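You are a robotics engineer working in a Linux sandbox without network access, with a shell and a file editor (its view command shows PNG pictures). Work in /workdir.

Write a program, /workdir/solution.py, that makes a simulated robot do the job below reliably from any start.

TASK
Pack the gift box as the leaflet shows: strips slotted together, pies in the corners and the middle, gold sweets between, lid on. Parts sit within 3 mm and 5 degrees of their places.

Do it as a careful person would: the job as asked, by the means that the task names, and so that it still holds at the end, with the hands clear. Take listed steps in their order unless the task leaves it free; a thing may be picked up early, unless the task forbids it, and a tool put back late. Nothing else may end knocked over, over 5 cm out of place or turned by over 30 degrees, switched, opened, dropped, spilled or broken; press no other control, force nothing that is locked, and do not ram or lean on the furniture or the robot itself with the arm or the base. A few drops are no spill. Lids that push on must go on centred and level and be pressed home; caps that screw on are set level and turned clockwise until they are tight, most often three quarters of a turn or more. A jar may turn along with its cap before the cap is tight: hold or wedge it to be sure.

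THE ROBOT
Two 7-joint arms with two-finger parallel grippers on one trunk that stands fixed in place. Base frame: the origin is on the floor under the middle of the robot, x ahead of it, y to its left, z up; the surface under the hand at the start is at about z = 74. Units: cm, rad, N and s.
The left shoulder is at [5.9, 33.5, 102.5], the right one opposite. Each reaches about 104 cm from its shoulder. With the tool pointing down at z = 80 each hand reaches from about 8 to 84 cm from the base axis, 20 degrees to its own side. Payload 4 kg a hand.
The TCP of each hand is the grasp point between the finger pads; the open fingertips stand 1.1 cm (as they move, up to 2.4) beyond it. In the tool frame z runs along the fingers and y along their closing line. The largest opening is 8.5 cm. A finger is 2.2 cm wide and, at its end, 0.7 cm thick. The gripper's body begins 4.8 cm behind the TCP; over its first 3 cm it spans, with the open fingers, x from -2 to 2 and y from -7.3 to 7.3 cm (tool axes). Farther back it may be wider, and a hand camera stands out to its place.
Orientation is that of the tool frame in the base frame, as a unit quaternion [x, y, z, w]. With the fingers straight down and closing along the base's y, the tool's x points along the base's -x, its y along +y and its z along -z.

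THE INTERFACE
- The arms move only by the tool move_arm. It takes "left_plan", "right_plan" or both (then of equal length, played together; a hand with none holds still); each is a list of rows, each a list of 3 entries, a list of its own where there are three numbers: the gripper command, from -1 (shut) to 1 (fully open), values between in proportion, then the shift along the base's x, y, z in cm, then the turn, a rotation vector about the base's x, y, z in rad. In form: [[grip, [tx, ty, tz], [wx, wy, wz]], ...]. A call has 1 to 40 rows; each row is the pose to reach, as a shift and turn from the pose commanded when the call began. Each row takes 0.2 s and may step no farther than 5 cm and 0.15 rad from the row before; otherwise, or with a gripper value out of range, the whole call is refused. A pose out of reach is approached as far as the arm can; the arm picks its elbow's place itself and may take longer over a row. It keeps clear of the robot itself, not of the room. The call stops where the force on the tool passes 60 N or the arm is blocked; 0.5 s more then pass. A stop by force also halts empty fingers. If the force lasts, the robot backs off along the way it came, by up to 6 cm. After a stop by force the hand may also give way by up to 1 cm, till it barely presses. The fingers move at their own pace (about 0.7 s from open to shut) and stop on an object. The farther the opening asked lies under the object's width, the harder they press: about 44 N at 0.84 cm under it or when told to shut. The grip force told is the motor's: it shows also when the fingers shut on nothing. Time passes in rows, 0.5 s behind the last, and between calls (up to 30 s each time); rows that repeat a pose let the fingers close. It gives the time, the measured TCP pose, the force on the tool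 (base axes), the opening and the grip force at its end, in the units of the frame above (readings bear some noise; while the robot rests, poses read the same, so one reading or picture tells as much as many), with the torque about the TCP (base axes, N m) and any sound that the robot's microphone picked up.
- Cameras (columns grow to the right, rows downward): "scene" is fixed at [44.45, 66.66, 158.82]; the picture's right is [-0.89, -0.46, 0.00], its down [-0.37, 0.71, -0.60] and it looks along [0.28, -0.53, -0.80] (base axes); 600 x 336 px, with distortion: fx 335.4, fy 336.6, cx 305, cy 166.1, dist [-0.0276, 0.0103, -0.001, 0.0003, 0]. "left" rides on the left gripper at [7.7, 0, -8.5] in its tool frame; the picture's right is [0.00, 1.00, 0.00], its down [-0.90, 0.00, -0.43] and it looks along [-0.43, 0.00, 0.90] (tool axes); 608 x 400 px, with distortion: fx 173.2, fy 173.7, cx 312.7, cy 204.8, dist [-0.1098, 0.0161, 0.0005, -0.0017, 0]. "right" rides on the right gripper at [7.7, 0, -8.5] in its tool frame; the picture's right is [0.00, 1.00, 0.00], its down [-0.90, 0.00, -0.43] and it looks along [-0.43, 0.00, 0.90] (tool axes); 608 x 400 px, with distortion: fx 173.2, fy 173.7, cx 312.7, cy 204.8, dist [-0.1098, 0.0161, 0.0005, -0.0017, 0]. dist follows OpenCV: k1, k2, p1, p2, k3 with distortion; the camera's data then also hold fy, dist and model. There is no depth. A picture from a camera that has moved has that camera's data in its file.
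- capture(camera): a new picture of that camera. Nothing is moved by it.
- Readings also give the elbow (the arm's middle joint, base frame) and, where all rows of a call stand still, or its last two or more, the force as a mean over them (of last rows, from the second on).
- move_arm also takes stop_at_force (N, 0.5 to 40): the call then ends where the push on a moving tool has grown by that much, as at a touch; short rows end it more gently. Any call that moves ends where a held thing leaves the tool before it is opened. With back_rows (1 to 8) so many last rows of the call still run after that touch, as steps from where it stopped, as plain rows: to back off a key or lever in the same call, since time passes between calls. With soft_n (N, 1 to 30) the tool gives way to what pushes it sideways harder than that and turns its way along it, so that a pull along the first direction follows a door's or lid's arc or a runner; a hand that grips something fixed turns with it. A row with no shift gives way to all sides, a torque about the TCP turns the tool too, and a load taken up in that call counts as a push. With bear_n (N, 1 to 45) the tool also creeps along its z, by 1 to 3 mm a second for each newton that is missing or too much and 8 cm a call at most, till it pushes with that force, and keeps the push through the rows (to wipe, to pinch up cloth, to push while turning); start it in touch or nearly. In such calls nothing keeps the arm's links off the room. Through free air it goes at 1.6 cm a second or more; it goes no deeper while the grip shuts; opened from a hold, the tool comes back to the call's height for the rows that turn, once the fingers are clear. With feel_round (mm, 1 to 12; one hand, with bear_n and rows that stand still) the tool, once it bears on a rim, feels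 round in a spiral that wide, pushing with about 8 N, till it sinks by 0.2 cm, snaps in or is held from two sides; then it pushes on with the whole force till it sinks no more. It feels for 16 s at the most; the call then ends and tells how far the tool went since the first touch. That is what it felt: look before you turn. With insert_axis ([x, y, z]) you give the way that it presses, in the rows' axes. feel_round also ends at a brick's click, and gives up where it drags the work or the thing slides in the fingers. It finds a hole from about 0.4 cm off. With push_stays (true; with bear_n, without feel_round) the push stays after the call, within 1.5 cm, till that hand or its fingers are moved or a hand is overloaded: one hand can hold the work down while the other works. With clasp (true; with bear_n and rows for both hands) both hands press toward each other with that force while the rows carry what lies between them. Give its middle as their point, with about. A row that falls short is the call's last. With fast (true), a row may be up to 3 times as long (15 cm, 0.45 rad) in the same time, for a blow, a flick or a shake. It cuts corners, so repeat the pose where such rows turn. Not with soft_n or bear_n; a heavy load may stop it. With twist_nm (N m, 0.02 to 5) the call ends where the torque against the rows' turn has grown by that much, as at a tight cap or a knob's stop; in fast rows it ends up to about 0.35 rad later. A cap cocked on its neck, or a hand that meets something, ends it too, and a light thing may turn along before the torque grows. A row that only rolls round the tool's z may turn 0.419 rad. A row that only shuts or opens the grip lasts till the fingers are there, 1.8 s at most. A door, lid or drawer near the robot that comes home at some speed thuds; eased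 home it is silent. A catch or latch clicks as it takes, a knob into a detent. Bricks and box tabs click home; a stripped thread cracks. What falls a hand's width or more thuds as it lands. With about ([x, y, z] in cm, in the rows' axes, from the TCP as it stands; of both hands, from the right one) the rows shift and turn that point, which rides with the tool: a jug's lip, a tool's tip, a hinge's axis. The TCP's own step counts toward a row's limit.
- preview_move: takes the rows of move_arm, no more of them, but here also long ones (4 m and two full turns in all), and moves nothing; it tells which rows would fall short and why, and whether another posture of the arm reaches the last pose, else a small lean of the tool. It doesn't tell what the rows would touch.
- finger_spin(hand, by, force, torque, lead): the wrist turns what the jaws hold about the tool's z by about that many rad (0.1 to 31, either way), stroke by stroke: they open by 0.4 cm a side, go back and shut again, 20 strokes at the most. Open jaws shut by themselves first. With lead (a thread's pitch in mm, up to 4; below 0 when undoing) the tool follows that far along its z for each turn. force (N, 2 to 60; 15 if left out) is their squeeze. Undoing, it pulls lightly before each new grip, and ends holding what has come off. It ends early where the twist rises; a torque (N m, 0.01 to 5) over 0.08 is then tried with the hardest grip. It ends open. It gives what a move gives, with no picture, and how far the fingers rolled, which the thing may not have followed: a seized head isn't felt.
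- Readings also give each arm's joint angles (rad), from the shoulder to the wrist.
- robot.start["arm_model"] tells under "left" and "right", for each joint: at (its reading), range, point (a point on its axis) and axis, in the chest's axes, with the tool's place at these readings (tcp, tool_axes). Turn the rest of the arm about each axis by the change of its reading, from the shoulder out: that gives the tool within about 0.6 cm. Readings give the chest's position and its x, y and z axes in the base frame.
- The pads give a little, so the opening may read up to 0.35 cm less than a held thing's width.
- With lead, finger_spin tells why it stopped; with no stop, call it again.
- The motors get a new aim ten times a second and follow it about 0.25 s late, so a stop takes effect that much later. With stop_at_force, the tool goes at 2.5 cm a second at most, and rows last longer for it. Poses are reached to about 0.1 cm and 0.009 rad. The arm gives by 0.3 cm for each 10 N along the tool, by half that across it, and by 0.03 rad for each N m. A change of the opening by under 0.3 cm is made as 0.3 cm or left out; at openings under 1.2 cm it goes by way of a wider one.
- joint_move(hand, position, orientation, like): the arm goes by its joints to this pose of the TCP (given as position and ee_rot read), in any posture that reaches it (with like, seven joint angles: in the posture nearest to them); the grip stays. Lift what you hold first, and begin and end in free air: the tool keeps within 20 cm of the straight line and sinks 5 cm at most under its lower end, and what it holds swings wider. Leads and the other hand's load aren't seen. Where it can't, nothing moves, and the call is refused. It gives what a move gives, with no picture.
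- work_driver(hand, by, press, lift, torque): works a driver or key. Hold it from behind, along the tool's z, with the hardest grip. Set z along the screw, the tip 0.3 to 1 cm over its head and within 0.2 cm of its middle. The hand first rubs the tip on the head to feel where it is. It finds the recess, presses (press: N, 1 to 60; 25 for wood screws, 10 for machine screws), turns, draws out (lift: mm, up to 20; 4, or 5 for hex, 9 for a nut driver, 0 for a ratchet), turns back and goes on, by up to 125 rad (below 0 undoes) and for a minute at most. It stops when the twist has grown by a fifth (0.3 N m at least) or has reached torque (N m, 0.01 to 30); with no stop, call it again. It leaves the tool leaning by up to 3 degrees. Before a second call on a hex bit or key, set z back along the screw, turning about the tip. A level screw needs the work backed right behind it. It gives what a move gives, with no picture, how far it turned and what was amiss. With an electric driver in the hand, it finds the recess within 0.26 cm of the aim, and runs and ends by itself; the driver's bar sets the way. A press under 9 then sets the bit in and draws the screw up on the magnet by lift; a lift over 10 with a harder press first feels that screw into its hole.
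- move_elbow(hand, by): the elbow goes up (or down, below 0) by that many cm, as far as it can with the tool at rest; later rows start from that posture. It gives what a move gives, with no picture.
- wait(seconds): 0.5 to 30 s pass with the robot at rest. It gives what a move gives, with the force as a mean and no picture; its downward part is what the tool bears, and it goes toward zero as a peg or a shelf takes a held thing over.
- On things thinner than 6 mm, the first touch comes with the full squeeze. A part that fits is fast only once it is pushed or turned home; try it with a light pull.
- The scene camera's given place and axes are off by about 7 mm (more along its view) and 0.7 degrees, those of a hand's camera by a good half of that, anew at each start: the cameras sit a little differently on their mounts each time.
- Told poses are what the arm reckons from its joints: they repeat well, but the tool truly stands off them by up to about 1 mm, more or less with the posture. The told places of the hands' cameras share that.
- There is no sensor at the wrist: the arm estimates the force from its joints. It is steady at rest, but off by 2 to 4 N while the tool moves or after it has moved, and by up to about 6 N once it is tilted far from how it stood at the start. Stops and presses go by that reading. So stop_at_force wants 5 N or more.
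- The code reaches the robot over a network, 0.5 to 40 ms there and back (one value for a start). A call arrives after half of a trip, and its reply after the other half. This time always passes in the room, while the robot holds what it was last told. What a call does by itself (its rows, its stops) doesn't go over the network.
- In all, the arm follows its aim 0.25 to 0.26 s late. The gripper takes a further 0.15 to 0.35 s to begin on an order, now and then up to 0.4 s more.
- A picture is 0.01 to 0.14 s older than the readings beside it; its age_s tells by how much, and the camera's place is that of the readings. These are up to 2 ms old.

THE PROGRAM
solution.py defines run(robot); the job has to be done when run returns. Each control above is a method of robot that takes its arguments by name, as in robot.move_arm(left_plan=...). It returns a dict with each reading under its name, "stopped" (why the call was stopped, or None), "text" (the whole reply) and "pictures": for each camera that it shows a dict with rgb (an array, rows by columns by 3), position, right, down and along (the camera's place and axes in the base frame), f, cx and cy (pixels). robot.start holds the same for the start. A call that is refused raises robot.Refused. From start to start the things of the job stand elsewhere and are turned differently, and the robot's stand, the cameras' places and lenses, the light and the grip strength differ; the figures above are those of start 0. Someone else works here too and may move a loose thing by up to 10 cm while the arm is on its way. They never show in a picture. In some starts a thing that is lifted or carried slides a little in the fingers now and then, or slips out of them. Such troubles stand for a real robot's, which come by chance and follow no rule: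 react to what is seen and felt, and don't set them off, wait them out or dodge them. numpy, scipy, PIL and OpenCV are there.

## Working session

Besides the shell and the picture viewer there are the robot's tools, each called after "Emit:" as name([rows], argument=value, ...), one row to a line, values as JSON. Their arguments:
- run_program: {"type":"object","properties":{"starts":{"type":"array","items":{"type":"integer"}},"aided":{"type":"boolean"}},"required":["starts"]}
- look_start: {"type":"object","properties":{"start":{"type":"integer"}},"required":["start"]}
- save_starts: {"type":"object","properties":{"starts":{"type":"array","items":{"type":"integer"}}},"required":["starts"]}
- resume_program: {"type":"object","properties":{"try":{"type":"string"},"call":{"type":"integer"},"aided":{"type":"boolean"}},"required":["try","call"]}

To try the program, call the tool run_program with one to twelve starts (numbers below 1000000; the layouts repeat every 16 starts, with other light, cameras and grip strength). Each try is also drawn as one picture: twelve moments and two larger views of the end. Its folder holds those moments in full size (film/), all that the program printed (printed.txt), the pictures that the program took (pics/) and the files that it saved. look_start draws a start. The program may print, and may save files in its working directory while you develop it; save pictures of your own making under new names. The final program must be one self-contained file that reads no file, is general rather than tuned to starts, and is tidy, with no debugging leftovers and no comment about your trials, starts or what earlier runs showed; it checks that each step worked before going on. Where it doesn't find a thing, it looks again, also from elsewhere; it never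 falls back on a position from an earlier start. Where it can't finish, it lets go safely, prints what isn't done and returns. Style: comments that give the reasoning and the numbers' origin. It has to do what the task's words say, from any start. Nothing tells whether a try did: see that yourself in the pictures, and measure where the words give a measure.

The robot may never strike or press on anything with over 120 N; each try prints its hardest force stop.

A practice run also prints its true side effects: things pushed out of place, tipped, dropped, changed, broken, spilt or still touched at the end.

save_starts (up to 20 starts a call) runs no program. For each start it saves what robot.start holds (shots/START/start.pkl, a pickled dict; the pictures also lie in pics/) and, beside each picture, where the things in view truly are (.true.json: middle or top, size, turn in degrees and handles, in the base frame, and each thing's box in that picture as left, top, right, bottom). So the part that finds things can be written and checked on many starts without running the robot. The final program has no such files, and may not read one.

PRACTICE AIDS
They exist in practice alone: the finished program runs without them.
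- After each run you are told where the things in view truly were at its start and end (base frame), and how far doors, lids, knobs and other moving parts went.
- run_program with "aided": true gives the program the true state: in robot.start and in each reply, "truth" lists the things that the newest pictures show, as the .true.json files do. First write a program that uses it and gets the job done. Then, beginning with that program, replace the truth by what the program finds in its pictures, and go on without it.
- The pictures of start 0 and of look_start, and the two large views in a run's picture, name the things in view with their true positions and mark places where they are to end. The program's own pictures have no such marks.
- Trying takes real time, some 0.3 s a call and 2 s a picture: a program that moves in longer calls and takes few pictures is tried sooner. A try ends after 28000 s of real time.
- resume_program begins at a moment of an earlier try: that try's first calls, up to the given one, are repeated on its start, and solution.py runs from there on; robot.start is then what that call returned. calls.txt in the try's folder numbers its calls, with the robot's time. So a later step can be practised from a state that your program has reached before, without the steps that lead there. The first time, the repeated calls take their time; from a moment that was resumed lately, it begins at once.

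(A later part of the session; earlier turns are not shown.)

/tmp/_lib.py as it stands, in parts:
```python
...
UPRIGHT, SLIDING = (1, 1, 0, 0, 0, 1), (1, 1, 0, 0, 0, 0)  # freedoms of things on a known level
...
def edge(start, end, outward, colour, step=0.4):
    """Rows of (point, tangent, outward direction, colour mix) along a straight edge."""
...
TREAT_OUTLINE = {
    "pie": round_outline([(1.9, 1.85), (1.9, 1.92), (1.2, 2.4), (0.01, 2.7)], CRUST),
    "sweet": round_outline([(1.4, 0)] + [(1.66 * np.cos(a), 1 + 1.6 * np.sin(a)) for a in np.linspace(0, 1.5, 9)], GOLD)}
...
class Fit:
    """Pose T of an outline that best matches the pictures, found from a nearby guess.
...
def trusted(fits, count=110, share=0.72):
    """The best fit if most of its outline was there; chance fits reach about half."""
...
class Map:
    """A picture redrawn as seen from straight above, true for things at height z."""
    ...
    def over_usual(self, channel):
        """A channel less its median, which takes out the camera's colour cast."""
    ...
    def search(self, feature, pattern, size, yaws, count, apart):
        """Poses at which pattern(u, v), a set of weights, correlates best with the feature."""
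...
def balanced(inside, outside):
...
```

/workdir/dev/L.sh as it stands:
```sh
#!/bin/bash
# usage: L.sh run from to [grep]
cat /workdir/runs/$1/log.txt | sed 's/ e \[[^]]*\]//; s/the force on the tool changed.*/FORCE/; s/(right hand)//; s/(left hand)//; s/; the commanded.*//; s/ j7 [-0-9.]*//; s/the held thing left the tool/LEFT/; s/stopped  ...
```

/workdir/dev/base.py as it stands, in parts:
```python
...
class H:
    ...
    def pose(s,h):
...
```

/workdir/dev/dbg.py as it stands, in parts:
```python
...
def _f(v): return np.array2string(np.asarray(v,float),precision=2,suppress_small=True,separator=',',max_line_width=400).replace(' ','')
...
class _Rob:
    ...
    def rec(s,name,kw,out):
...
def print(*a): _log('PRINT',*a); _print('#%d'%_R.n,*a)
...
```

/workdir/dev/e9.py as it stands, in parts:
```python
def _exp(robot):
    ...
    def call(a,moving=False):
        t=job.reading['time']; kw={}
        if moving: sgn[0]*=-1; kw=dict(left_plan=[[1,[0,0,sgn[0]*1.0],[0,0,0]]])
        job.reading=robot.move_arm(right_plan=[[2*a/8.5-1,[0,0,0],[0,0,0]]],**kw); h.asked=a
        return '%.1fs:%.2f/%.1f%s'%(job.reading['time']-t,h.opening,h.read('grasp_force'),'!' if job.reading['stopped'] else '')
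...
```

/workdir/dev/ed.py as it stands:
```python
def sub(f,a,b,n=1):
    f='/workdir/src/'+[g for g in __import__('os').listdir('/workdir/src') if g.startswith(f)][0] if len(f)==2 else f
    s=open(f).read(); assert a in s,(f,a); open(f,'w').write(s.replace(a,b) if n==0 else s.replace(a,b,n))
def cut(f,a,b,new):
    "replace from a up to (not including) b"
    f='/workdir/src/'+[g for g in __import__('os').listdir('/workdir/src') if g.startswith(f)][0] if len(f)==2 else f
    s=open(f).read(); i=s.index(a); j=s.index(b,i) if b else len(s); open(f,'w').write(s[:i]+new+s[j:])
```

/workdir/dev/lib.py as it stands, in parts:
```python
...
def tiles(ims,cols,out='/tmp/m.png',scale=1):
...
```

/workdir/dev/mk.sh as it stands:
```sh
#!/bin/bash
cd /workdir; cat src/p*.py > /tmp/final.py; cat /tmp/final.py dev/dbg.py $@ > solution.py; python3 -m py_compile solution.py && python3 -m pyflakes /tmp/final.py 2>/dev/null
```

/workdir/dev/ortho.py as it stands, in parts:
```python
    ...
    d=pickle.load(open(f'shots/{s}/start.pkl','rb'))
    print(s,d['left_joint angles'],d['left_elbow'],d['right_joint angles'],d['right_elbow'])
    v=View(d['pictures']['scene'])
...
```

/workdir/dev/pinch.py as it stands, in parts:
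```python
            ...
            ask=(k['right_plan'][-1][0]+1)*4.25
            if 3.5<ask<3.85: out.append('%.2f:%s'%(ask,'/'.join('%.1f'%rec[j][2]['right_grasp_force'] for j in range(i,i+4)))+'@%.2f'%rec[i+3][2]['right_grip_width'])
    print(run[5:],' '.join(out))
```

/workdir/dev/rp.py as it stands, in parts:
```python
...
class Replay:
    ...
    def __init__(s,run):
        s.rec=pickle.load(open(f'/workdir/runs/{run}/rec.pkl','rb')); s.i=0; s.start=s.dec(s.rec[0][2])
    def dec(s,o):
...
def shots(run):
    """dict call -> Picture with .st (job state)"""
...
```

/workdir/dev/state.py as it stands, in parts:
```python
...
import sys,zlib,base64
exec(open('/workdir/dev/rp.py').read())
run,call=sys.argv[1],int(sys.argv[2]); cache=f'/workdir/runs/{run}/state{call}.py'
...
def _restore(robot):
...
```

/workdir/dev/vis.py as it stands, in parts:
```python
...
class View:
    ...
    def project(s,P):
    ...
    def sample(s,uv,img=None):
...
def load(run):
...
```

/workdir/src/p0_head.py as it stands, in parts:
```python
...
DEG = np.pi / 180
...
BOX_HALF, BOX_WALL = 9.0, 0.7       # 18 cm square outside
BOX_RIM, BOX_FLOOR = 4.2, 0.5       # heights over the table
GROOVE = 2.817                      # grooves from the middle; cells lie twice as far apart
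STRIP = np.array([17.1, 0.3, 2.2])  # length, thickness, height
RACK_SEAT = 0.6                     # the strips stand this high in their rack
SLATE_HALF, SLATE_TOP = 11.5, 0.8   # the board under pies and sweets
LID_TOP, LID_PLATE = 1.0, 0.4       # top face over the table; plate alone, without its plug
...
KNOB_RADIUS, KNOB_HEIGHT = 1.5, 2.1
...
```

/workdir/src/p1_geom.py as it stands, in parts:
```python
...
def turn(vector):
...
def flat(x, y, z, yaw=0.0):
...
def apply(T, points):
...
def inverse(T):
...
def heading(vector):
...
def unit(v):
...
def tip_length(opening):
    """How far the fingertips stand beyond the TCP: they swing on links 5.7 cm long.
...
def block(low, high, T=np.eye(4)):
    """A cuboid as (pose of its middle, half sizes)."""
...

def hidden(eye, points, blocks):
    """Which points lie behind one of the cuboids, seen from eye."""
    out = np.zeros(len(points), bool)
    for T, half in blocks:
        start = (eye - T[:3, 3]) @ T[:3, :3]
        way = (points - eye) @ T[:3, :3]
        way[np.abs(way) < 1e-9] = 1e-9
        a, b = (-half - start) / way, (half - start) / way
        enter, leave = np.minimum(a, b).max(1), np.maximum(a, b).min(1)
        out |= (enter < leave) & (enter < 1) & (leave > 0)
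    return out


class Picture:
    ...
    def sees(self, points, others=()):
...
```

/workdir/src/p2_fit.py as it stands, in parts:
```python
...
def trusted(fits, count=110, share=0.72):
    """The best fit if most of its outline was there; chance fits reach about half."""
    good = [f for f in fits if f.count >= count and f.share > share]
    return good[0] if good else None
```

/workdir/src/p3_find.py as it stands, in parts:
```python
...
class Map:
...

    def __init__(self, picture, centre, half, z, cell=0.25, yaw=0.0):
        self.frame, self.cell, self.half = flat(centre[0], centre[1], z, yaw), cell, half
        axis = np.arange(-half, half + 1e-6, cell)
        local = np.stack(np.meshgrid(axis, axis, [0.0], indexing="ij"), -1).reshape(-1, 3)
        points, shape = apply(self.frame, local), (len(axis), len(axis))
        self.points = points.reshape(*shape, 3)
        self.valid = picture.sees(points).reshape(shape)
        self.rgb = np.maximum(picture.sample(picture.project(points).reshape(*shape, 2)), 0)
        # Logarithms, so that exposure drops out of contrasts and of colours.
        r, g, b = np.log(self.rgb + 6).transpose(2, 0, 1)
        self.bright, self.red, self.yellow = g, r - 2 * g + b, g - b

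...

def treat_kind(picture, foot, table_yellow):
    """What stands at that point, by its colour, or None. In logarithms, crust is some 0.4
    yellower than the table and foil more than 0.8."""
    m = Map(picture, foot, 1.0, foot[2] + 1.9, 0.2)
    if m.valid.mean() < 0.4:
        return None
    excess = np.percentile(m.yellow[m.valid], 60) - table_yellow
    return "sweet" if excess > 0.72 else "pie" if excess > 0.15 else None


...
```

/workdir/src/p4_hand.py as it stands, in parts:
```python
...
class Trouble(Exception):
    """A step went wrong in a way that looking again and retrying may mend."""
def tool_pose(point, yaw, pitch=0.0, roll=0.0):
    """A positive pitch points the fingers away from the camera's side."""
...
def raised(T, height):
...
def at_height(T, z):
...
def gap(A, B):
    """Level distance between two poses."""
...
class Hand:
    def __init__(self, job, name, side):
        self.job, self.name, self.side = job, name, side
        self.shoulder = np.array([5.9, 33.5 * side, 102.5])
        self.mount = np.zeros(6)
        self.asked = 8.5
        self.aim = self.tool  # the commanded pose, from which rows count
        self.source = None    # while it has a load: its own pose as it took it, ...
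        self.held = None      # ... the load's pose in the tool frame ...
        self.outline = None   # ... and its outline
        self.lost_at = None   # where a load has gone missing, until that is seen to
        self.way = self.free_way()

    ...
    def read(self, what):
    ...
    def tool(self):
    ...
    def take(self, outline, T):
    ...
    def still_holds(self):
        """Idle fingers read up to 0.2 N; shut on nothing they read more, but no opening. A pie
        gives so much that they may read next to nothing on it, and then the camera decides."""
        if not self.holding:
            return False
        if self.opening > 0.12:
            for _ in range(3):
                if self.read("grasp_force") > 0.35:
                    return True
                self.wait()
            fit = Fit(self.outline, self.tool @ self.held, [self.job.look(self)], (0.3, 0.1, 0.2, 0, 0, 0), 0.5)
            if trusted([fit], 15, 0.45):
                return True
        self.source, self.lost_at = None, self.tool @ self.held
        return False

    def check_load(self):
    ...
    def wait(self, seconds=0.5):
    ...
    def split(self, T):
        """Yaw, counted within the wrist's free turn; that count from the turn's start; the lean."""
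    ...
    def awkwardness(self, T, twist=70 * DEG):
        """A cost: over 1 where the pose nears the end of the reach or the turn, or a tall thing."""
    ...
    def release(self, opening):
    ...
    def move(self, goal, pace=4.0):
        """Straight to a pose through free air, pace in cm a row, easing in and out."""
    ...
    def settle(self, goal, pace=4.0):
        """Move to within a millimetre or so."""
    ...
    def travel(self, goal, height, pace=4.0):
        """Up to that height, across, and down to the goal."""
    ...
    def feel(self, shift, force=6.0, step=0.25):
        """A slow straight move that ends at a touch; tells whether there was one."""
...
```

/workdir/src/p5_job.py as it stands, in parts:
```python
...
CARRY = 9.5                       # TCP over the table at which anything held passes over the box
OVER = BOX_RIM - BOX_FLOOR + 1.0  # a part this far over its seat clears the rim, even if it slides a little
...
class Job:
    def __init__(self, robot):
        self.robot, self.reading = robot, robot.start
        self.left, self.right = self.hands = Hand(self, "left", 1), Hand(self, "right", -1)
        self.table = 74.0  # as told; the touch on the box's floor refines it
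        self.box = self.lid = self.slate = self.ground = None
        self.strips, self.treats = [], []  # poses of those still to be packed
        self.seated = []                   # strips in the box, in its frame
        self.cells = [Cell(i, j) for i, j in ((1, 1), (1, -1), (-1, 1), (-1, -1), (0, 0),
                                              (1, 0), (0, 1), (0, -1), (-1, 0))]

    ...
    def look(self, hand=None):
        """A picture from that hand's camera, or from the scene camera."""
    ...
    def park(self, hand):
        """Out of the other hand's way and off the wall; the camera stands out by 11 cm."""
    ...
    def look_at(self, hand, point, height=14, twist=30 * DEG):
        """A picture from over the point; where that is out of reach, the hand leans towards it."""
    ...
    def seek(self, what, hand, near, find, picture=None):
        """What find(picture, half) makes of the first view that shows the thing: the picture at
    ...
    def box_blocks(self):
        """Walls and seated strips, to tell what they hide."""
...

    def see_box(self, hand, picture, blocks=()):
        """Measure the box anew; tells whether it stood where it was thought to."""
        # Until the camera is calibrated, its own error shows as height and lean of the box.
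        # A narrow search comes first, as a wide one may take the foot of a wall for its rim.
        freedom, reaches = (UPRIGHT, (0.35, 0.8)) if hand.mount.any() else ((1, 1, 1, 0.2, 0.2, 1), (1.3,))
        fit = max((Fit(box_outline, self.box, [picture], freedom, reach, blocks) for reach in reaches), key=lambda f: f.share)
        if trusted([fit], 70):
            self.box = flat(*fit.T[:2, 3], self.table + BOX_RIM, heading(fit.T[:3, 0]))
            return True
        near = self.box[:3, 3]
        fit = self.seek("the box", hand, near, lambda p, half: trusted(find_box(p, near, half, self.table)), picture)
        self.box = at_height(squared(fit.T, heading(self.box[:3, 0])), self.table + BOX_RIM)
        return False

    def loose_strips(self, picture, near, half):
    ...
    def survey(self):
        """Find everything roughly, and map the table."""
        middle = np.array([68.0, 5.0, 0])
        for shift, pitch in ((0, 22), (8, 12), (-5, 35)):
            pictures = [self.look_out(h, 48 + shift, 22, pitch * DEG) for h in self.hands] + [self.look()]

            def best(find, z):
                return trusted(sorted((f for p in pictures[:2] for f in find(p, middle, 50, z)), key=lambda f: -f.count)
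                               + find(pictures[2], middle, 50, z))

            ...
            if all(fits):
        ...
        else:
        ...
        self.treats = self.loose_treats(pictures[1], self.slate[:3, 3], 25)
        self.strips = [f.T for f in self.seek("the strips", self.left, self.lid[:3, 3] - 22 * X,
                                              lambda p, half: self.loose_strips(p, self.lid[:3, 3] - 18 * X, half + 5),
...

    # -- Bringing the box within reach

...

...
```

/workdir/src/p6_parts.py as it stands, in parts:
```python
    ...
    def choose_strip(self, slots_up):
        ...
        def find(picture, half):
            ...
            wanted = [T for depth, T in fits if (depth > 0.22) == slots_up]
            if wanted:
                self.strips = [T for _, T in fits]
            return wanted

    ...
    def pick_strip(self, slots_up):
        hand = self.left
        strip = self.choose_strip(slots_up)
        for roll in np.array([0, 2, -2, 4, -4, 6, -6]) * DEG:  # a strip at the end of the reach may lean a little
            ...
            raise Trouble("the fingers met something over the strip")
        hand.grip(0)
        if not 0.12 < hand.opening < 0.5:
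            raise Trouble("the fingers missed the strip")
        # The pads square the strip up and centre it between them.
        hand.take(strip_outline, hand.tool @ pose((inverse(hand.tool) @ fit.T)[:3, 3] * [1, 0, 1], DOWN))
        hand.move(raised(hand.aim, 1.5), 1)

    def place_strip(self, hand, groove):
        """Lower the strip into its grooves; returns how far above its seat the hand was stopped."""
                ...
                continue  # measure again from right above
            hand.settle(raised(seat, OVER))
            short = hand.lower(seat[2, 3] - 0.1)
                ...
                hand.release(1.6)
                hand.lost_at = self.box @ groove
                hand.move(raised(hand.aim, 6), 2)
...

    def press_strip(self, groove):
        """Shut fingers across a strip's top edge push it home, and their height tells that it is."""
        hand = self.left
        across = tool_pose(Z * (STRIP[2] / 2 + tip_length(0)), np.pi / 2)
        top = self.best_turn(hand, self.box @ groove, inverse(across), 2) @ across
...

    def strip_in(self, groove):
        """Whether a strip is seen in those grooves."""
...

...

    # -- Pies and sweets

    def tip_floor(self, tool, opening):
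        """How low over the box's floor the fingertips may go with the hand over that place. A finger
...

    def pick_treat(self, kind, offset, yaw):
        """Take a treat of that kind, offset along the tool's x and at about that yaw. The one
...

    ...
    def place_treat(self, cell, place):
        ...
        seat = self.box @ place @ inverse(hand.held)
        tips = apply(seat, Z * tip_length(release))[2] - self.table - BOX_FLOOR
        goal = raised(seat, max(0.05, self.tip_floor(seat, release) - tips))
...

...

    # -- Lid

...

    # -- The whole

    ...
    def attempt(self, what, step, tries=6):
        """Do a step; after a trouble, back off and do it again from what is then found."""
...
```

```bash
cd /workdir && cat > dev/res.py <<'E'
# usage: res.py runs/... : outcome of runs; montage of the last look into the box and the lid -> /tmp/m.png
exec(open('/workdir/dev/rp.py').read())
ims=[]
for run in sys.argv[1:]:
    run=run.rstrip('/'); rec=pickle.load(open(f'{run}/rec.pkl','rb')); log=open(f'{run}/log.txt').read().split('\n')
    S=shots(run[5:]); s=run[5:]+': '
    ks=[int(l.split('#')[1]) for l in log if l.startswith('>> take_stock')]
    if ks:
        p=S[min(k for k in S if k>ks[-1])]; B=Fit(box_outline,p.st['box'],[p],reach=.35).T
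        tb=[t for t in p.truth if 'wooden' in t['name']]
        if tb:
            T=flat(*tb[0]['centre'],heading(B[:3,0])); off=[]
            for t in p.truth:
                q=apply(inverse(T),t['centre']) if 'centre' in t else None
                if any(w in t['name'] for w in('pie','sweet')): off.append((np.hypot(*(q[:2]-np.round(q[:2]/5.634)*5.634)),t['tilt']))
            s+='true off max %.2f tilt %d n%d; '%(*np.max(off,0),len(off))
        F=[Fit(TREAT_OUTLINE['sweet' if (i+j)%2 else 'pie'],B@pose([i*5.634,j*5.634,-3.7]),[p],SLIDING,.9) for i in(-1,0,1) for j in(-1,0,1)]
        s+='seen off max %.2f share min %.2f; '%(max(np.hypot(*f.step[:2]) for f in F),min(f.share for f in F))
        im=Map(p,B[:3,3],11,B[2,3]-1.5,.1,heading(B[:3,0])).rgb[::-1,::-1].copy(); cv2.putText(im,run[9:],(5,14),0,.5,(0,0,255)); 
        q=S[max(S)]; ims.append(np.vstack([im,Map(q,B[:3,3],11,B[2,3]+.4,.1,heading(B[:3,0])).rgb[::-1,::-1]]))
    s+='elbow y %.0f; '%min(o['right_elbow'][1] for n,k,o in rec[3:] if 'right_elbow' in o)
    s+='pie peaks %s; '%[round(o['right_grasp_force']) for n,k,o in rec if 'right_plan' in k and 3.5<(k['right_plan'][-1][0]+1)*4.25<3.9 and o['right_grasp_force']>6]
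    s+='lid '+' '.join(l.split('step')[1].split('TRUE')[0].strip() for l in log if 'FIT see_lid' in l)[-60:]
    print(s)
if ims: tiles(ims,min(len(ims),6),scale=1)
E
python3 dev/res.py runs/026*; python3 dev/slides.py runs/026_start25; dev/L.sh 026_start25 0 6; dev/L.sh 026_start25 322 360 | cut -c1-130
```

```text
026_start15: true off max 0.16 tilt 0 n9; seen off max 0.11 share min 0.88; elbow y -29; pie peaks []; lid [0.05,-0.02,-0.01,-0.02,0.06,0.02,-0.08]
026_start25: true off max 0.17 tilt 0 n9; seen off max 0.20 share min 0.78; elbow y -29; pie peaks []; lid [0.03,-0.,-0.01,0.1,0.15,-0.02,-0.1]
026_start30: true off max 0.21 tilt 0 n9; seen off max 0.10 share min 0.75; elbow y -30; pie peaks []; lid [0.03,0.03,0.01,-0.12,0.12,0.01,-0.1]
026_start25 14 carries:
     pie#125 LEFT +3.5s w3.72 g1.0 at [0. 0. 1.]
   #1 t2 l 6 [0.08,-5.65,0.84] -> [47.99,20.,103.01] w8.50/8.51 g0.0 F [0.,-1.1,-1.1] 
   #3 joint_move
>> survey #3
   #4 t18 l 2 [0.,2.,-0.] -> [48.03,21.96,102.99] w8.50/8.51 g0.0 F [-0.6,-1.3,-1.1] 
   #6 t20 r 7 [0.02,-2.03,0.] -> [48.01,-21.97,103.] w8.50/8.51 g0.1 F [0.4,-0.4,0.5] 
   #322 t454 r 8 [8.4,2.27,-0.51] -> [40.11,19.61,84.97] w8.50/8.51 g0.1 F [-1.6,-0.6,0.1] 
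  FIT treat_in pie n60 s1.00 [48.53,21.4,74.48] step [0.01,0.1,,0.,-0.15] E [-0.03,-0.1,0.07] tilt 0 
  FIT treat_in pie n58 s0.97 [47.42,10.13,74.48] step [0.04,0.04,,0.,-0.2] E [-0.02,-0.13,0.07] tilt 0 
  FIT treat_in pie n60 s1.00 [37.31,22.45,74.48] step [0.01,0.03,,0.,-0.07] E [0.09,-0.15,0.07] tilt 0 
  FIT treat_in pie n60 s1.00 [36.08,11.22,74.48] step [-0.09,-0.,,0.,-0.2] E [0.02,-0.02,0.07] tilt 0 
  FIT treat_in pie n58 s0.97 [42.39,16.27,74.48] step [0.05,0.02,,0.,-0.06] E [0.01,-0.07,0.07] tilt 0 
  FIT treat_in sweet n56 s0.93 [47.94,15.74,74.48] step [-0.01,0.04,,0.,-0.08] E [-0.04,-0.04,0.02] tilt 0 
  FIT treat_in sweet n48 s0.80 [42.95,21.84,74.48] step [0.05,-0.02,,0.,0.08] E [-0.05,-0.14,0.02] tilt 0 
  FIT treat_in sweet n54 s0.90 [41.84,10.68,74.48] step [0.06,0.03,,0.,-0.04] E [-0.04,-0.08,0.02] tilt 0 
  FIT treat_in sweet n47 s0.78 [36.93,16.86,74.48] step [0.2,0.05,,0.,0.04] E [-0.13,0.04,0.02] tilt 0 
>> post_watch #323
   #324 t456 r 3 [0.,0.,3.] -> [40.15,19.64,88.04] w0.00/0.00 g5.7 F [-0.2,1.2,0.1] 
   #325 t458 r 9 [-4.8,-30.35,5.19] -> [35.28,-10.78,93.21] w0.00/0.00 g20.5 F [-0.7,-0.1,1.1] 
   #326 t460 l 9 [2.02,-27.93,-13.] -> [41.97,20.22,84.95] w8.50/8.51 g0.1 F [0.2,-0.8,1.7] 
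  FIT watch_box wooden n275 s0.93 [42.17,16.15,78.18] step [-0.18,-0.12,,0.,-0.09] E [0.13,0.05,0.02] tilt 0 
>> close_box #328
>> pick_lid #328
   #329 t462 l 1 [0.,0.,0.51] -> [41.98,20.25,85.48] w6.50/6.52 g0.0 F [0.3,-0.4,0.2] 
   #330 t465 l 14 [28.69,24.35,0.] -> [70.65,44.63,85.52] w6.50/6.52 g0.0 F [0.3,-0.8,1.4] 
   #331 t466 l 2 [0.01,-0.01,-3.2] -> [70.71,44.55,82.29] w6.50/6.52 g0.0 F [1.,-0.5,2.6] 
  FIT pick_lid lid n225 s1.00 [71.47,45.12,74.98] step [0.73,0.61,,0.14,0.1] E [0.03,-0.12,0.02] tilt 0 
   #333 t467 l 2 [0.78,0.54,-2.] -> [71.4,45.15,80.27] w6.50/6.52 g0.0 F [0.6,-1.3,0.5] 
   #334 t469 l 7 [-0.,-0.,-2.49] -> [71.43,45.15,77.79] w6.50/6.52 g0.1 F [1.3,-1.3,0.5] 
   #335 t471 l 1 [0.,0.,0.] -> [71.42,45.15,77.79] w0.00/3.00 g28.3 F [1.4,-1.3,0.4] 
>> place_lid #335
   #336 t472 l 5 [0.,0.,6.1] -> [71.48,45.1,83.92] w0.00/3.00 g28.9 F [2.4,0.5,0.] 
   #337 t475 l 9 [-21.05,0.,0.] -> [50.38,45.16,83.91] w0.00/3.00 g28.9 F [0.4,-0.8,0.9] 
   #338 t479 l 21 [-6.84,-24.75,2.13] -> [43.58,20.35,86.04] w0.00/3.00 g28.8 F [0.8,0.2,0.2] 
   #339 t481 l 5 [-1.15,-4.15,0.36] -> [42.38,16.28,86.36] w0.00/3.00 g29.2 F [0.5,0.2,-0.5] 
  FIT watch_box wooden n103 s0.99 [42.18,16.2,78.18] step [0.01,0.05,,-0.08,0.03] E [0.12,-0.,0.02] tilt 0 
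  INHAND gift box lid [-0.02,-0.08,2.26] tilt 0 turn 84.0
  FIT place_lid lid n194 s1.00 [42.39,16.29,83.63] step [-0.08,0.02,0.08,-0.17,0.18,-0.13,-0.1] E [0.01,-0.09,-0.03] tilt 0 
   #342 t482 l 3 [-0.06,0.02,-3.87] -> [42.33,16.27,82.48] w0.00/3.00 g29.1 F [-0.5,-1.4,-0.8] 
  INHAND gift box lid [0.02,0.03,2.28] tilt 0 turn 84.0
  FIT place_lid lid n195 s1.00 [42.31,16.3,79.76] step [0.04,-0.02,0.01,-0.06,0.,-0.02,-0.11] E [-0.01,0.,-0.06] tilt 0 
   #344 t483 l 1 [0.04,-0.02,-0.01] -> [42.4,16.17,82.51] w0.00/3.00 g28.8 F [-0.6,-1.1,-1.] 
   #345 t485 l 7 [-0.,-0.,-1.35] -> [42.4,16.24,81.4] w0.00/3.00 g28.8 F [-0.9,-1.1,3.5] 
   #346 t486 l 1 [0.,0.,0.] -> [42.39,16.25,81.4] w5.50/5.49 g0.1 F [-0.3,-1.4,0.3] 
   #347 t488 l 4 [0.,0.,5.] -> [42.36,16.21,86.18] w5.50/5.49 g0.1 F [0.7,-0.5,0.7] 
   #348 t489 l 3 [3.97,0.36,1.82] -> [46.37,16.57,88.02] w8.50/8.48 g0.0 F [0.3,-0.1,1.] 
   #350 t491 l 3 [-0.2,1.02,-0.01] -> [46.22,17.58,88.] w8.50/8.48 g0.0 F [1.1,-1.5,0.4] 
   #352 t494 l 13 [-5.13,2.42,-0.] -> [41.04,20.08,88.] w8.50/8.48 g0.0 F [1.9,-1.1,-0.4] 
  FIT see_lid lid n512 s1.00 [42.39,16.28,78.65] step [0.03,-0.,-0.01,0.1,0.15,-0.02,-0.1] E [0.01,-0.08,-0.05] tilt 0 
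   #354 t496 l 9 [-1.04,28.22,10.] -> [39.96,48.24,97.99] w8.50/8.48 g0.0 F [-0.1,-2.1,0.] 
   #355 t501 r 20 [4.68,-14.25,4.79] -> [40.02,-25.03,97.93] w0.00/0.00 g20.6 F [-0.1,-0.5,0.2] 
```

View /tmp/m.png

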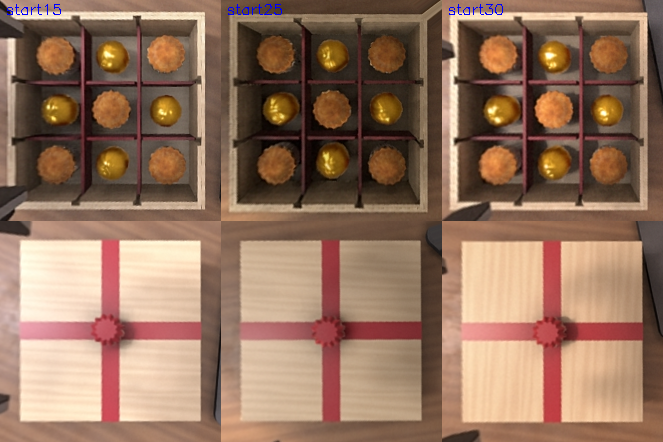

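```bash
cd /workdir && cat > /tmp/a.py <<'E'
exec(open('/workdir/dev/rp.py').read())
S=shots('026_start25'); log=open('runs/026_start25/log.txt').read().split('\n')
print([l for l in log if 'pick_strip #' in l or 'place_strip #' in l or 'pick_treat #' in l])
print({(t['name'],tuple(t['size']),tuple(t['centre']),t['yaw']) for p in S.values() for t in p.truth if 'rest' in t['name']})
ks=[int(l.split('#')[1]) for l in log if l.startswith('>> pick_strip')]
ims=[]
for k in ks:
    p=S[min(j for j in S if j>k)]; ims.append(Map(p,[50.7,43.3],10,75.2,.05,np.radians(-67)).rgb*1.6)
tiles(ims,4)
E
python3 /tmp/a.py; sed -n '30,50p' dev/lib.py
```

```text
['>> pick_strip #49', '>> place_strip #57', '>> pick_strip #64', '>> place_strip #72', '>> pick_strip #79', '>> place_strip #87', '>> pick_strip #94', '>> place_strip #102', '>> pick_treat #111', '>> pick_treat #135', '>> pick_treat #160', '>> pick_treat #183', '>> pick_treat #208', '>> pick_treat #232', '>> pick_treat #254', '>> pick_treat #276', '>> pick_treat #298']
{('strip rest', (11.0, 13.2, 1.4), (50.6, 43.3, 74.7), -66.0), ('strip rest', (11.0, 13.2, 1.4), (50.7, 43.3, 74.7), -65.0), ('strip rest', (11.0, 13.2, 1.4), (50.5, 43.3, 74.7), -66.0), ('strip rest', (11.0, 13.2, 1.4), (50.5, 43.2, 74.7), -67.0)}
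        M[k//cols*h:k//cols*h+im.shape[0],k%cols*w:k%cols*w+im.shape[1]]=im
    if scale!=1: M=cv2.resize(M,None,fx=scale,fy=scale,interpolation=cv2.INTER_AREA if scale<1 else cv2.INTER_CUBIC)
    cv2.imwrite(out,M[...,::-1])
def calib(S,cam,ks):
    P=[S[k] for k in ks]; f=find_box(P[-1],[66,8],25,74)[0]
    P=[p for p in P if Fit(box_outline,f.T,[p],[1,1,1,0,0,1],1.2).share>.75]
    T=f.T.copy(); T[2,3]=78.2
    for r in (1.2,.5): f=Fit(box_outline,T,P,[1,1,0,0,0,1],r,mount=P[0].mount); T=f.T
    return f,len(P)
def draw(p,f,scale=3,pad=12):
    for (q,local,uv,n,real,ids) in f.seen:
        if q is p: break
    else: return np.zeros((10,10,3))
    m=p.project(apply(f.T,local)); lo=np.maximum(m.min(0).astype(int)-pad,0); hi=m.max(0).astype(int)+pad
    im=cv2.resize(np.ascontiguousarray(p.rgb[lo[1]:hi[1],lo[0]:hi[0]]),None,fx=scale,fy=scale,interpolation=cv2.INTER_CUBIC).clip(0,255).astype(np.uint8)
    for a,b,r in zip(m,uv,real):
        cv2.circle(im,tuple(((a-lo+.5)*scale).astype(int).tolist()),1,(0,255,0) if r and np.linalg.norm(a-b)<3 else (0,0,255),-1)
    return im[::-1,::-1]
```

View /tmp/m.png

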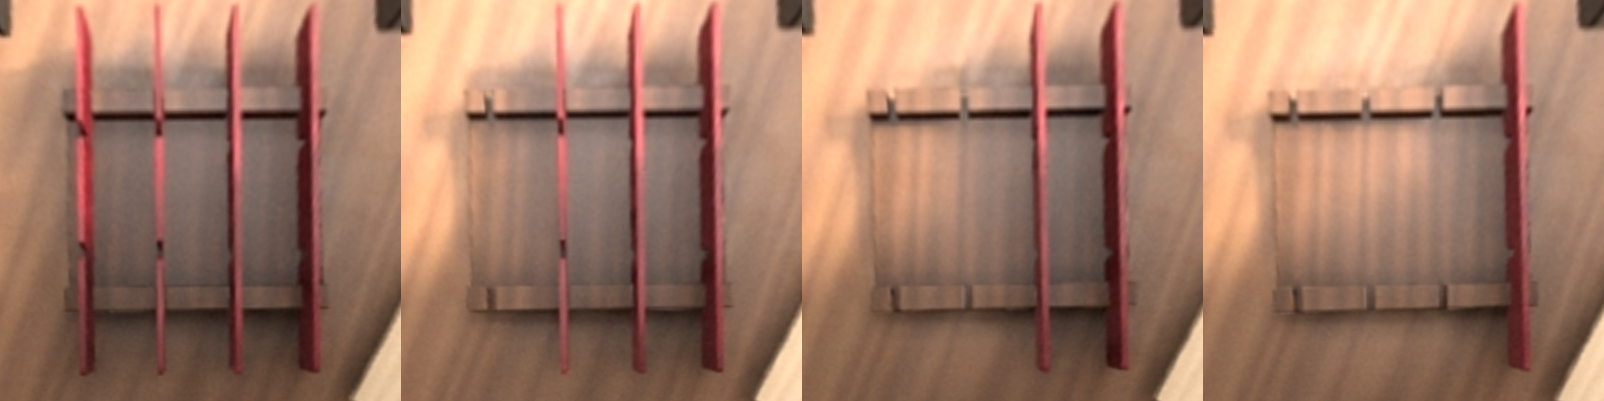

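```bash
cd /workdir && cat > /tmp/e.py <<'E'
import os
exec(open('dev/ed.py').read())
s=open('src/p6_parts.py').read(); os.remove('src/p6_parts.py')
a,b,c=s.index('    # -- Pies and sweets'),s.index('    # -- Lid'),s.index('    # -- The whole')
for n,t in(('p6_strips',s[:a]),('p7_treats',s[a:b]),('p8_lid',s[b:c]),('p9_whole',s[c:])): open(f'src/{n}.py','w').write(t.replace('hand.lost_at','self.lost_at'))
sub('p4',"        self.lost_at = None   # where a load has gone missing, until that is seen to\n","")
sub('p4',"self.source, self.lost_at = None,","self.source, self.job.lost_at = None,")
sub('p5',"        self.cells = [","        self.lost_at = None                # where a part went missing, until that is seen to\n        self.cells = [")
sub('p0','RACK_SEAT = 0.6                     # the strips stand this high in their rack','RACK_SEAT, RACK_COMB = 0.6, 1.4     # the strips stand this high, held by two combs that high')
sub('p3','cell=0.25, yaw=0.0):','cell=0.25, yaw=0.0, blocks=()):')
sub('p3','picture.sees(points).reshape(shape)','picture.sees(points, blocks).reshape(shape)')
sub('p3','def treat_kind(','''def find_fallen_strip(pictures, centre, half, table, guesses, red_things, blocks):
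    """The fit of a strip that lies in any pose, its z towards the slots, or None. A red bar in a
    picture spans a plane with the eye, and two such planes meet in the strip's axis."""
    bars = []
    for p in pictures:
        m = Map(p, centre, half, table + 2.2, 0.3, blocks=red_things)
        bars += [(p.eye, T[:3, 3] - p.eye, unit(np.cross(T[:3, 3] - p.eye, T[:3, 0]))) for T in m.search(
            np.clip(m.over_usual(m.red) / 0.3, 0, 1),
            lambda u, v: balanced((u < 8.5) * np.maximum(1.3 - v, 0), (u < 11) & (v < 2.7) & ((u > 9) | (v > 1.9))),
            12, np.arange(0, 180, 2) * DEG, 2, 2.5)]
    for (eye, ray, normal), (other_eye, _, other) in itertools.combinations(bars, 2):
        if np.linalg.norm(np.cross(normal, other)) > 0.25:
            middle, axis = eye + ray * ((other_eye - eye) @ other) / (ray @ other), unit(np.cross(normal, other))
            if -1.5 < middle[2] - table < 7 and abs(axis[2]) < 0.7:
                level = flat(*middle, heading(axis)) @ pose(np.zeros(3), turn(-Y * np.arcsin(axis[2])))
                guesses = guesses + [level @ pose(np.zeros(3), turn(X * k * np.pi / 4)) for k in range(4)]
    fits = sorted((Fit(strip_outline, T, pictures, (2, 1, 1, 4, 1, 1), 1.0, blocks) for T in guesses), key=lambda f: -f.count)
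    fits = [Fit(strip_outline, f.T, pictures, (2, 1, 1, 4, 1, 1), 1.0, blocks) for f in fits
            if all(np.linalg.norm((f.T - T)[:3, 3]) > 0.7 for T, _ in red_things)][:4]
    fit = trusted(sorted(fits, key=lambda f: -f.count), 110, 0.55)
    if fit and slot_contrast(pictures, fit.T, 1) < slot_contrast(pictures, fit.T, -1):
        fit.T = fit.T @ pose(np.zeros(3), turn(X * np.pi))
    return fit


def slot_contrast(pictures, T, side):
    """How much a strip's face changes colour where its slots would be if they were on that side."""
    total = 0.0
    for p, x in itertools.product(pictures, (GROOVE, -GROOVE)):
        points = apply(T, [[x + d, 0, side * 0.6] for d in np.arange(-0.8, 0.81, 0.1)])
        if p.sees(points).all():
            colours = np.log(np.maximum(p.sample(p.project(points)[None])[0], 0) + 10)
            facing = abs(unit(p.eye - points[8]) @ T[:3, 1])
            total += facing * np.minimum(*(np.linalg.norm(colours - colours[k], axis=1) for k in (0, -1))).max()
    return total


def treat_kind(''')
sub('p3','''            if all(np.linalg.norm((f.T - T)[:3, 3]) > 0.7 for T, _ in red_things)][:4]''','''[:4]]''')
sub('p3','''for f in fits
[:4]]''','''for f in fits[:4]]''')
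sub('p3','''    fits = [Fit(strip_outline, f.T, pictures, (2''','''    fits = [f for f in fits if all(np.linalg.norm((f.T - T)[:3, 3]) > 0.7 for T, _ in red_things)]
    fits = [Fit(strip_outline, f.T, pictures, (2''')
sub('p1','def hidden(','''def hand_skin(opening):
    """Points on those sides of a gripper that could meet something below it, in the tool frame.
    A finger is 2.2 by 0.7 cm for its last 0.5 cm; above that a link, 1.5 cm wide, makes it 1.35 thick."""
    return np.array([[x * half, side * (opening / 2 + y * thick), tip_length(opening) - back]
                     for back, half, thick in ((0, 1.1, 0.7), (0.55, 0.75, 1.35), (4.0, 1.4, 3.0), (7.0, 2.0, 4.5))
                     for x in np.linspace(-1, 1, 12) for y in np.linspace(0, 1, 8) for side in (1, -1)])


def sunk(points, blocks, margin):
    """How far the points would have to rise to be above all those level cuboids."""
    depths = [half[2] - q[(np.abs(q[:, :2]) < half[:2] + margin).all(1), 2]
              for q, half in ((apply(inverse(T), points), half) for T, half in blocks)]
    return np.concatenate(depths).max(initial=-9)


def hidden(''')
sub('p5','''    def see_box(''','''    def all_blocks(self):
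        """Everything that a finger could meet, but for pies and sweets."""
        rack = at_height(self.rack, self.table)
        return self.box_blocks() + [(T, STRIP / 2) for T in self.strips] + [
            block([0, -99, 0], [199, 99, self.table]),
            block([-BOX_HALF, -BOX_HALF, -BOX_RIM], [BOX_HALF, BOX_HALF, BOX_FLOOR - BOX_RIM], self.box),
            block([-BOX_HALF, -BOX_HALF, -LID_TOP], [BOX_HALF, BOX_HALF, 0], self.lid),
            block([-KNOB_RADIUS, -KNOB_RADIUS, 0], [KNOB_RADIUS, KNOB_RADIUS, KNOB_HEIGHT], self.lid),
            block([-SLATE_HALF, -SLATE_HALF, -SLATE_TOP], [SLATE_HALF, SLATE_HALF, 0], self.slate),
            block([-5.5, -6.6, 0], [5.5, 6.6, RACK_SEAT], rack),
            block([-5.5, -6.6, 0], [-4.5, 6.6, RACK_COMB], rack), block([4.5, -6.6, 0], [5.5, 6.6, RACK_COMB], rack)]

    def see_box(''')
cut('p7','    def tip_floor(','    def pick_treat(','')
cut('p7','        tips = apply(seat, Z * tip_length(release))','        hand.settle(raised(seat, OVER))','''        # The fingers stop short of walls and strips, and the treat falls the rest: 2 cm at most.
        goal = raised(seat, max(0.05, 0.1 + sunk(apply(seat, hand_skin(release)), self.box_blocks(), 0.1)))
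''')
sub('p6','''            if wanted:
                self.strips = [T for _, T in fits]
''','''            if wanted:
                self.note_strips([T for _, T in fits])
''')
cut('p5','        self.strips = [f.T for f in self.seek("the strips"','    # -- Bringing','''        near = self.lid[:3, 3] - 20 * X
        fits = self.seek("the strips", self.left, near, lambda p, half: self.loose_strips(p, near, half + 5), pictures[0])
        self.note_strips([f.T for f in fits])

    def note_strips(self, strips):
        """The rack is hard to see, but while it is full it lies under the strips' common middle."""
        self.strips = strips
        if self.rack is None or len(strips) == 4:
            self.rack = pose(np.mean([T[:3, 3] for T in strips], 0), strips[0][:3, :3])

''')
sub('p5','self.box = self.lid = self.slate = self.ground = None','self.box = self.lid = self.slate = self.rack = self.ground = None')
sub('p6','''        hand.move(raised(hand.aim, 1.5), 1)
''','''        self.strips = [T for T in self.strips if gap(T, fit.T) > 1.5]
        hand.move(raised(hand.aim, 1.5), 1)
''')
cut('p6','        # The pads square','        self.strips = [T for','        self.hold_strip(hand, fit.T)\n')
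sub('p6','    def place_strip(','''    def hold_strip(self, hand, strip):
        """Shut on a strip's faces. The pads square it up and centre it; only its slope stays."""
        hand.grip(0)
        if not 0.12 < hand.opening < 0.5:
            raise Trouble("the fingers missed the strip")
        T = inverse(hand.tool) @ strip
        x, y = unit(T[:3, 0] * [1, 0, 1]), Y * np.sign(T[1, 1])
        hand.take(strip_outline, hand.tool @ pose(T[:3, 3] * [1, 0, 1], np.c_[x, y, np.cross(x, y)]))
        self.taken_from = strip

    def place_strip(''')
sub('p6','''        hand.grip(0)
        if not 0.12 < hand.opening < 0.5:
            raise Trouble("the fingers missed the strip")
        self.hold_strip''','''        self.hold_strip''')
cut('p6','    def strip_in(',None,'''    def seek_fallen_strip(self, groove):
        """Pose of the strip that went missing, with its z towards the edge that belongs on top."""
        hand = self.left
        standing = [(T, STRIP / 2) for T in self.strips]
        red = [(T, STRIP / 2 + 0.2) for T in self.strips + [self.box @ T for T in self.seated]]
        red += [(self.lid, np.array(half)) for half in ([BOX_HALF, 1.4, 0.1], [1.4, BOX_HALF, 0.1], [2, 2, KNOB_HEIGHT])]
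        twist = np.clip(hand.split(hand.tool)[1], 20 * DEG, 270 * DEG)
        for height, half in ((13, 18), (22, 32)):
            views = [self.look_at(hand, apply(self.lost_at, [x, 0, 0]) + y * unit(np.cross(Z, self.lost_at[:3, 0])), height, twist)
                     for x, y in np.array([[-1, 4], [3, 0], [-1, -4]]) * height / 7]
            self.box = (trusted([Fit(box_outline, self.box, views, reach=0.6)]) or self).T if 0 else self.box
            fit = find_fallen_strip(views, self.lost_at[:3, 3], half, self.table, [self.box @ groove, self.taken_from],
                                    red, self.box_blocks() + standing)
            if fit:
                self.lost_at = fit.T @ pose(np.zeros(3), turn(X * np.pi * (len(self.seated) >= 2)))
                return self.lost_at
        raise Trouble("the fallen strip is not to be seen")

    def fallen_grips(self, hand, strip):
        """(cost, tool pose, width) of ways to take a strip as it lies: by its faces from its top edge,
        ready to be set in, or else near an end, where it leaves room for the other hand."""
        blocks, axis = self.all_blocks(), strip[:3, 0]
        for flip, roll in itertools.product((1, -1), np.arange(-40, 41, 10) * DEG):
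            R = tool_pose(np.zeros(3), heading(flip * axis), np.arcsin(flip * axis[2]), roll)[:3, :3]
            _, half_width, half_depth = np.abs(R.T @ strip[:3, :3]) @ STRIP / 2
            slant = np.arccos(min(1, np.abs(R[:, 1] @ strip[:3, 1:3]).max()))
            by_edges = half_width > half_depth
            ready = not by_edges and R[:, 2] @ strip[:3, 2] < 0
            opening = 2 * half_width + 0.9
            skin = hand_skin(opening)
            for x in (0, 5.6, -5.6) if ready else (7.2, -7.2, 6, -6, 4.8, -4.8, 1, -1):
                T = pose(apply(strip, x * X), R) @ pose(Z * (by_edges * (half_depth + 0.3) - tip_length(opening)))
                short = max(0, sunk(apply(T, skin), blocks, 0.15))  # 0.3 cm on bare table
                yield (hand.awkwardness(raised(T, 3)) + abs(roll) + 6 * slant ** 2 + 0.1 * abs(abs(x) - 7 * (not ready))
                       + short + 6 * max(0, short - 0.4), T, opening)

    def pick_fallen_strip(self, strip):
        hand = self.left
        _, grip, hand.asked = min(self.fallen_grips(hand, strip), key=lambda o: o[0])
        hand.travel(grip @ pose(-3 * Z), self.table + CARRY)
        hand.settle(grip @ pose(-2 * Z))
        if hand.feel(2 * grip[:3, 2], 5) and hand.feel(grip[:3, 3] - hand.aim[:3, 3], 5):
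            hand.move(hand.tool @ pose(-0.1 * Z))  # off what the strip lies on
        if abs(grip[:3, 1] @ strip[:3, 1]) > 0.7:
            self.hold_strip(hand, strip)
        else:
            hand.grip(STRIP[2] - 0.25)  # gently, as card buckles when squeezed edge to edge
            hand.wait()
            hand.take(strip_outline, strip)
            hand.held[1, 3] = 0
        self.lost_at = None
        hand.move(raised(hand.aim, 6), 1.5)
        hand.check_load()

    def hand_over(self, giver):
        """Pass the strip on, so that it is held by its faces from its top edge. The two hands meet
        in front of the chest, each leaning in from its own side by half the angle between them."""
        taker, given = self.other(giver), inverse(giver.held)
        lean = pose(np.zeros(3), turn(X * np.arctan2(-given[1, 2], -given[2, 2]) / 2))
        x = -5.6 * np.sign(given[0, 3]) * (abs(given[0, 3]) < HANDS_APART)
        options = []
        for yaw, flip in itertools.product(np.arange(0, 360, 15) * DEG, (0, np.pi)):
            strip, grip = flat(50, 5, self.table + 20, yaw) @ lean, tool_pose([x, 0, 2.3], flip)
            options.append((sum(h.awkwardness(T) + 3 * h.side * T[1, 2] for h, T in ((giver, strip @ given), (taker, strip @ grip))),
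                            strip, grip))
        _, strip, grip = min(options, key=lambda o: o[0])
        self.park(taker)
        giver.travel(strip @ given, self.table + 16)
        taker.asked = 2.4
        taker.move(raised(strip @ grip @ pose(-7 * Z), 6))
        views = [self.look(giver), self.look(taker)]
        taker.move(strip @ grip @ pose(-4 * Z))
        views.append(self.look(taker))
        fits = [Fit(strip_outline, giver.tool @ giver.held @ pose(np.zeros(3), turn(X * roll)), views, (2, 1, 1, 4, 1, 1), 1.0)
                for roll in (0, 0.4, -0.4)]
        fit = trusted(sorted(fits, key=lambda f: -f.count), 80, 0.55)
        giver.check_load()
        if not fit:
            raise Trouble("the strip is not in the fingers as it was")
        taker.settle(fit.T @ grip @ pose(-2 * Z))
        taker.settle(fit.T @ grip, 0.5)
        try:
            self.hold_strip(taker, fit.T)
        except Trouble:
            taker.grip(2.4)
            taker.move(taker.aim @ pose(-6 * Z))
            raise
        taker.source = giver.source
        giver.release(giver.opening + 1)
        giver.move(giver.aim @ pose(-6 * Z), 2)
        fit = trusted([Fit(strip_outline, taker.tool @ taker.held, [self.look(h) for h in self.hands], (1, 0.1, 1, 0, 1, 0.1), 0.6)], 50)
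        if fit:
            taker.held = inverse(taker.tool) @ fit.T
        self.park(giver)

    def pack_strip(self, groove):
        if not (self.left.holding or self.right.holding):
            self.park(self.right)
            if self.lost_at is None:
                self.pick_strip(len(self.seated) < 2)
            else:
                strip = self.seek_fallen_strip(groove)
                ends = apply(inverse(self.box @ groove) @ strip, [[-8, 0, 1], [8, 0, 1]])
                if (np.abs(ends[:, 1:] - [0, 1.3]) > [0.4, 0.9]).any():
                    self.pick_fallen_strip(strip)
        for hand in self.hands:
            if hand.holding and hand.held[2, 2] > -0.7:
                self.hand_over(hand)
        hand = self.right if self.right.holding else self.left
        # Stopped high, the strip has either slid in the fingers or not gone home.
        if not hand.holding or self.place_strip(hand, groove) > 0.3:
            self.press_strip(hand, groove)
        self.lost_at = None
        self.seated.append(groove)

''')
sub('p6','''            self.box = (trusted([Fit(box_outline, self.box, views, reach=0.6)]) or self).T if 0 else self.box\n''','''            self.see_box(hand, views[1]) if gap(self.lost_at, self.box) < 8 else None\n''')
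sub('p6','''    def press_strip(self, groove):''','''    def press_strip(self, hand, groove):''')
sub('p6','''        hand = self.left
        across =''','''        across =''')
sub('p5','OVER = ','HANDS_APART = 5.5\nOVER = ')
E
python3 /tmp/e.py
cat > dev/drop.py <<'E'

# test harness: open the fingers part way through the next level carry, as a slip would
_DROPS=[]
_send0=Hand.send
def _send(self,steps,**o):
    if _DROPS and self.holding and not o and np.hypot(*steps[-1][0][:2])>8 and abs(steps[-1][0][2])<3 and _ARMED:
        f=_DROPS.pop(0); _ARMED.clear()
        if f is None: return _send0(self,steps)
        k=min(int(f*len(steps)),len(steps)-1); g0=2*self.asked/8.5-1; g1=2*(self.opening+1.0)/8.5-1
        steps=steps[:k+2]+[steps[min(k+1,len(steps)-1)]]*2; start=self.aim
        self.job.reading=self.job.robot.move_arm(**{self.name+'_plan':[[float(g1 if i>=k-1 else g0),s.tolist(),w.tolist()] for i,(s,w) in enumerate(steps)]})
        self.aim=self.tool; self.wait(); _send0(self,[(np.zeros(3),np.zeros(3))]); print('DROP',f,_f(self.tool[:3,3]))
        self.check_load(); return 'left the tool'
    return _send0(self,steps,**o)
Hand.send=_send; _ARMED=[]
_GROOVES=[flat(x,y,BOX_FLOOR+STRIP[2]/2-BOX_RIM,a) for x,y,a in((GROOVE,0,np.pi/2),(-GROOVE,0,np.pi/2),(0,-GROOVE,0),(0,GROOVE,0))]
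def _strips(robot):
    job=_restore(robot)
    for g in _GROOVES[len(job.seated):]:
        _ARMED[:]=[1]; job.attempt('a strip',lambda: job.pack_strip(g),4); print('seated',len(job.seated))
    job.park(job.right); job.look_at(job.left,job.box[:3,3],11,70*DEG)
E
python3 dev/state.py 026_start25 49 && echo '_DROPS[:]=[.5,.15,.8,.4]; _run=_strips' > /tmp/x.py && dev/mk.sh /tmp/state.py dev/drop.py /tmp/x.py; sed -n 48,51p runs/026_start25/calls.txt
```

```text
48 93.3 s move_arm
49 93.3 s capture
50 96.4 s move_arm
51 96.4 s capture
```

Emit:
resume_program(try="026_start25", call=49, aided=true)

```text
start 25: the program ran to its end; ended at 341 s after 174 calls; force stops 0; side effects: none; picture: runs/027_start25/film.png
truly, at the start (base frame, cm): wooden gift box middle [59.1, 19.6, 76.1], turned -96.0 degrees; slotted card strip middle [45.5, 41.1, 75.7], turned -67.0 degrees; slotted card strip middle [48.8, 42.5, 75.7], turned -67.0 degrees; slotted card strip middle [52.1, 43.9, 75.7], turned -67.0 degrees; slotted card strip middle [55.4, 45.4, 75.7], turned -67.0 degrees; little pie middle [41.6, -10.9, 76.2], turned -48.0 degrees; foil wrapped sweet middle [56.6, -16.9, 76.1], turned -11.0 degrees; little pie middle [46.4, -16.3, 76.2], turned 26.0 degrees; foil wrapped sweet middle [52.4, -1.3, 76.1], turned 63.0 degrees; little pie middle [51.2, -21.7, 76.2], turned 100.0 degrees; foil wrapped sweet middle [57.2, -6.7, 76.1], turned 137.0 degrees; little pie middle [47.0, -6.1, 76.2], turned 174.0 degrees; foil wrapped sweet middle [61.9, -12.1, 76.1], turned -149.0 degrees; little pie middle [51.8, -11.5, 76.2], turned -112.0 degrees; gift box lid middle [71.5, 45.0, 75.5], turned -96.0 degrees; slate board middle [51.8, -11.5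, 74.4], turned -48.0 degrees
truly, at the end (base frame, cm): wooden gift box middle [42.4, 16.4, 76.1], turned -95.0 degrees; slotted card strip middle [45.2, 16.1, 75.6], turned -95.0 degrees; slotted card strip middle [39.6, 16.7, 75.6], turned -95.0 degrees; slotted card strip middle [44.9, 20.3, 77.6], turned -157.0 degrees; slotted card strip middle [55.5, 45.4, 75.7], turned -66.0 degrees; little pie middle [41.6, -10.9, 76.2], turned -48.0 degrees; foil wrapped sweet middle [56.6, -16.9, 76.1], turned -11.0 degrees; little pie middle [46.4, -16.3, 76.2], turned 26.0 degrees; foil wrapped sweet middle [52.4, -1.3, 76.1], turned 63.0 degrees; little pie middle [51.2, -21.7, 76.2], turned 100.0 degrees; foil wrapped sweet middle [57.2, -6.7, 76.1], turned 137.0 degrees; little pie middle [47.0, -6.1, 76.2], turned 174.0 degrees; foil wrapped sweet middle [61.9, -12.1, 76.1], turned -149.0 degrees; little pie middle [51.8, -11.5, 76.2], turned -112.0 degrees; gift box lid middle [71.5, 45.0, 75.5], turned -96.0 degrees; strip rest middle [50.6, 43.2, 74.7], turned -66.0 degrees
#12 DROP 0.5 [45.25,22.52,82.61]
#12 a strip: it has slipped out of the fingers
#50 seated 1
#64 DROP 0.15 [46.5,35.76,82.59]
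#64 a strip: it has slipped out of the fingers
#103 seated 2
#117 DROP 0.8 [42.92,16.04,82.64]
#117 a strip: it has slipped out of the fingers
#138 a strip: it has slipped out of the fingers
#156 a strip: it has slipped out of the fingers
#174 a strip: it has slipped out of the fingers
Traceback (most recent call last):
  File "solution.py", line 1665, in run
    try: _run(_R)
         ~~~~^^^^
  File "solution.py", line 1698, in _strips
    _ARMED[:]=[1]; job.attempt('a strip',lambda: job.pack_strip(g),4); print('seated',len(job.seated))
                   ~~~~~~~~~~~^^^^^^^^^^^^^^^^^^^^^^^^^^^^^^^^^^^^^^^
  File "solution.py", line 1570, in attempt
    raise Trouble(f"gave up on {what}")
<run_path>.Trouble: gave up on a strip

calls 174 real 535
```

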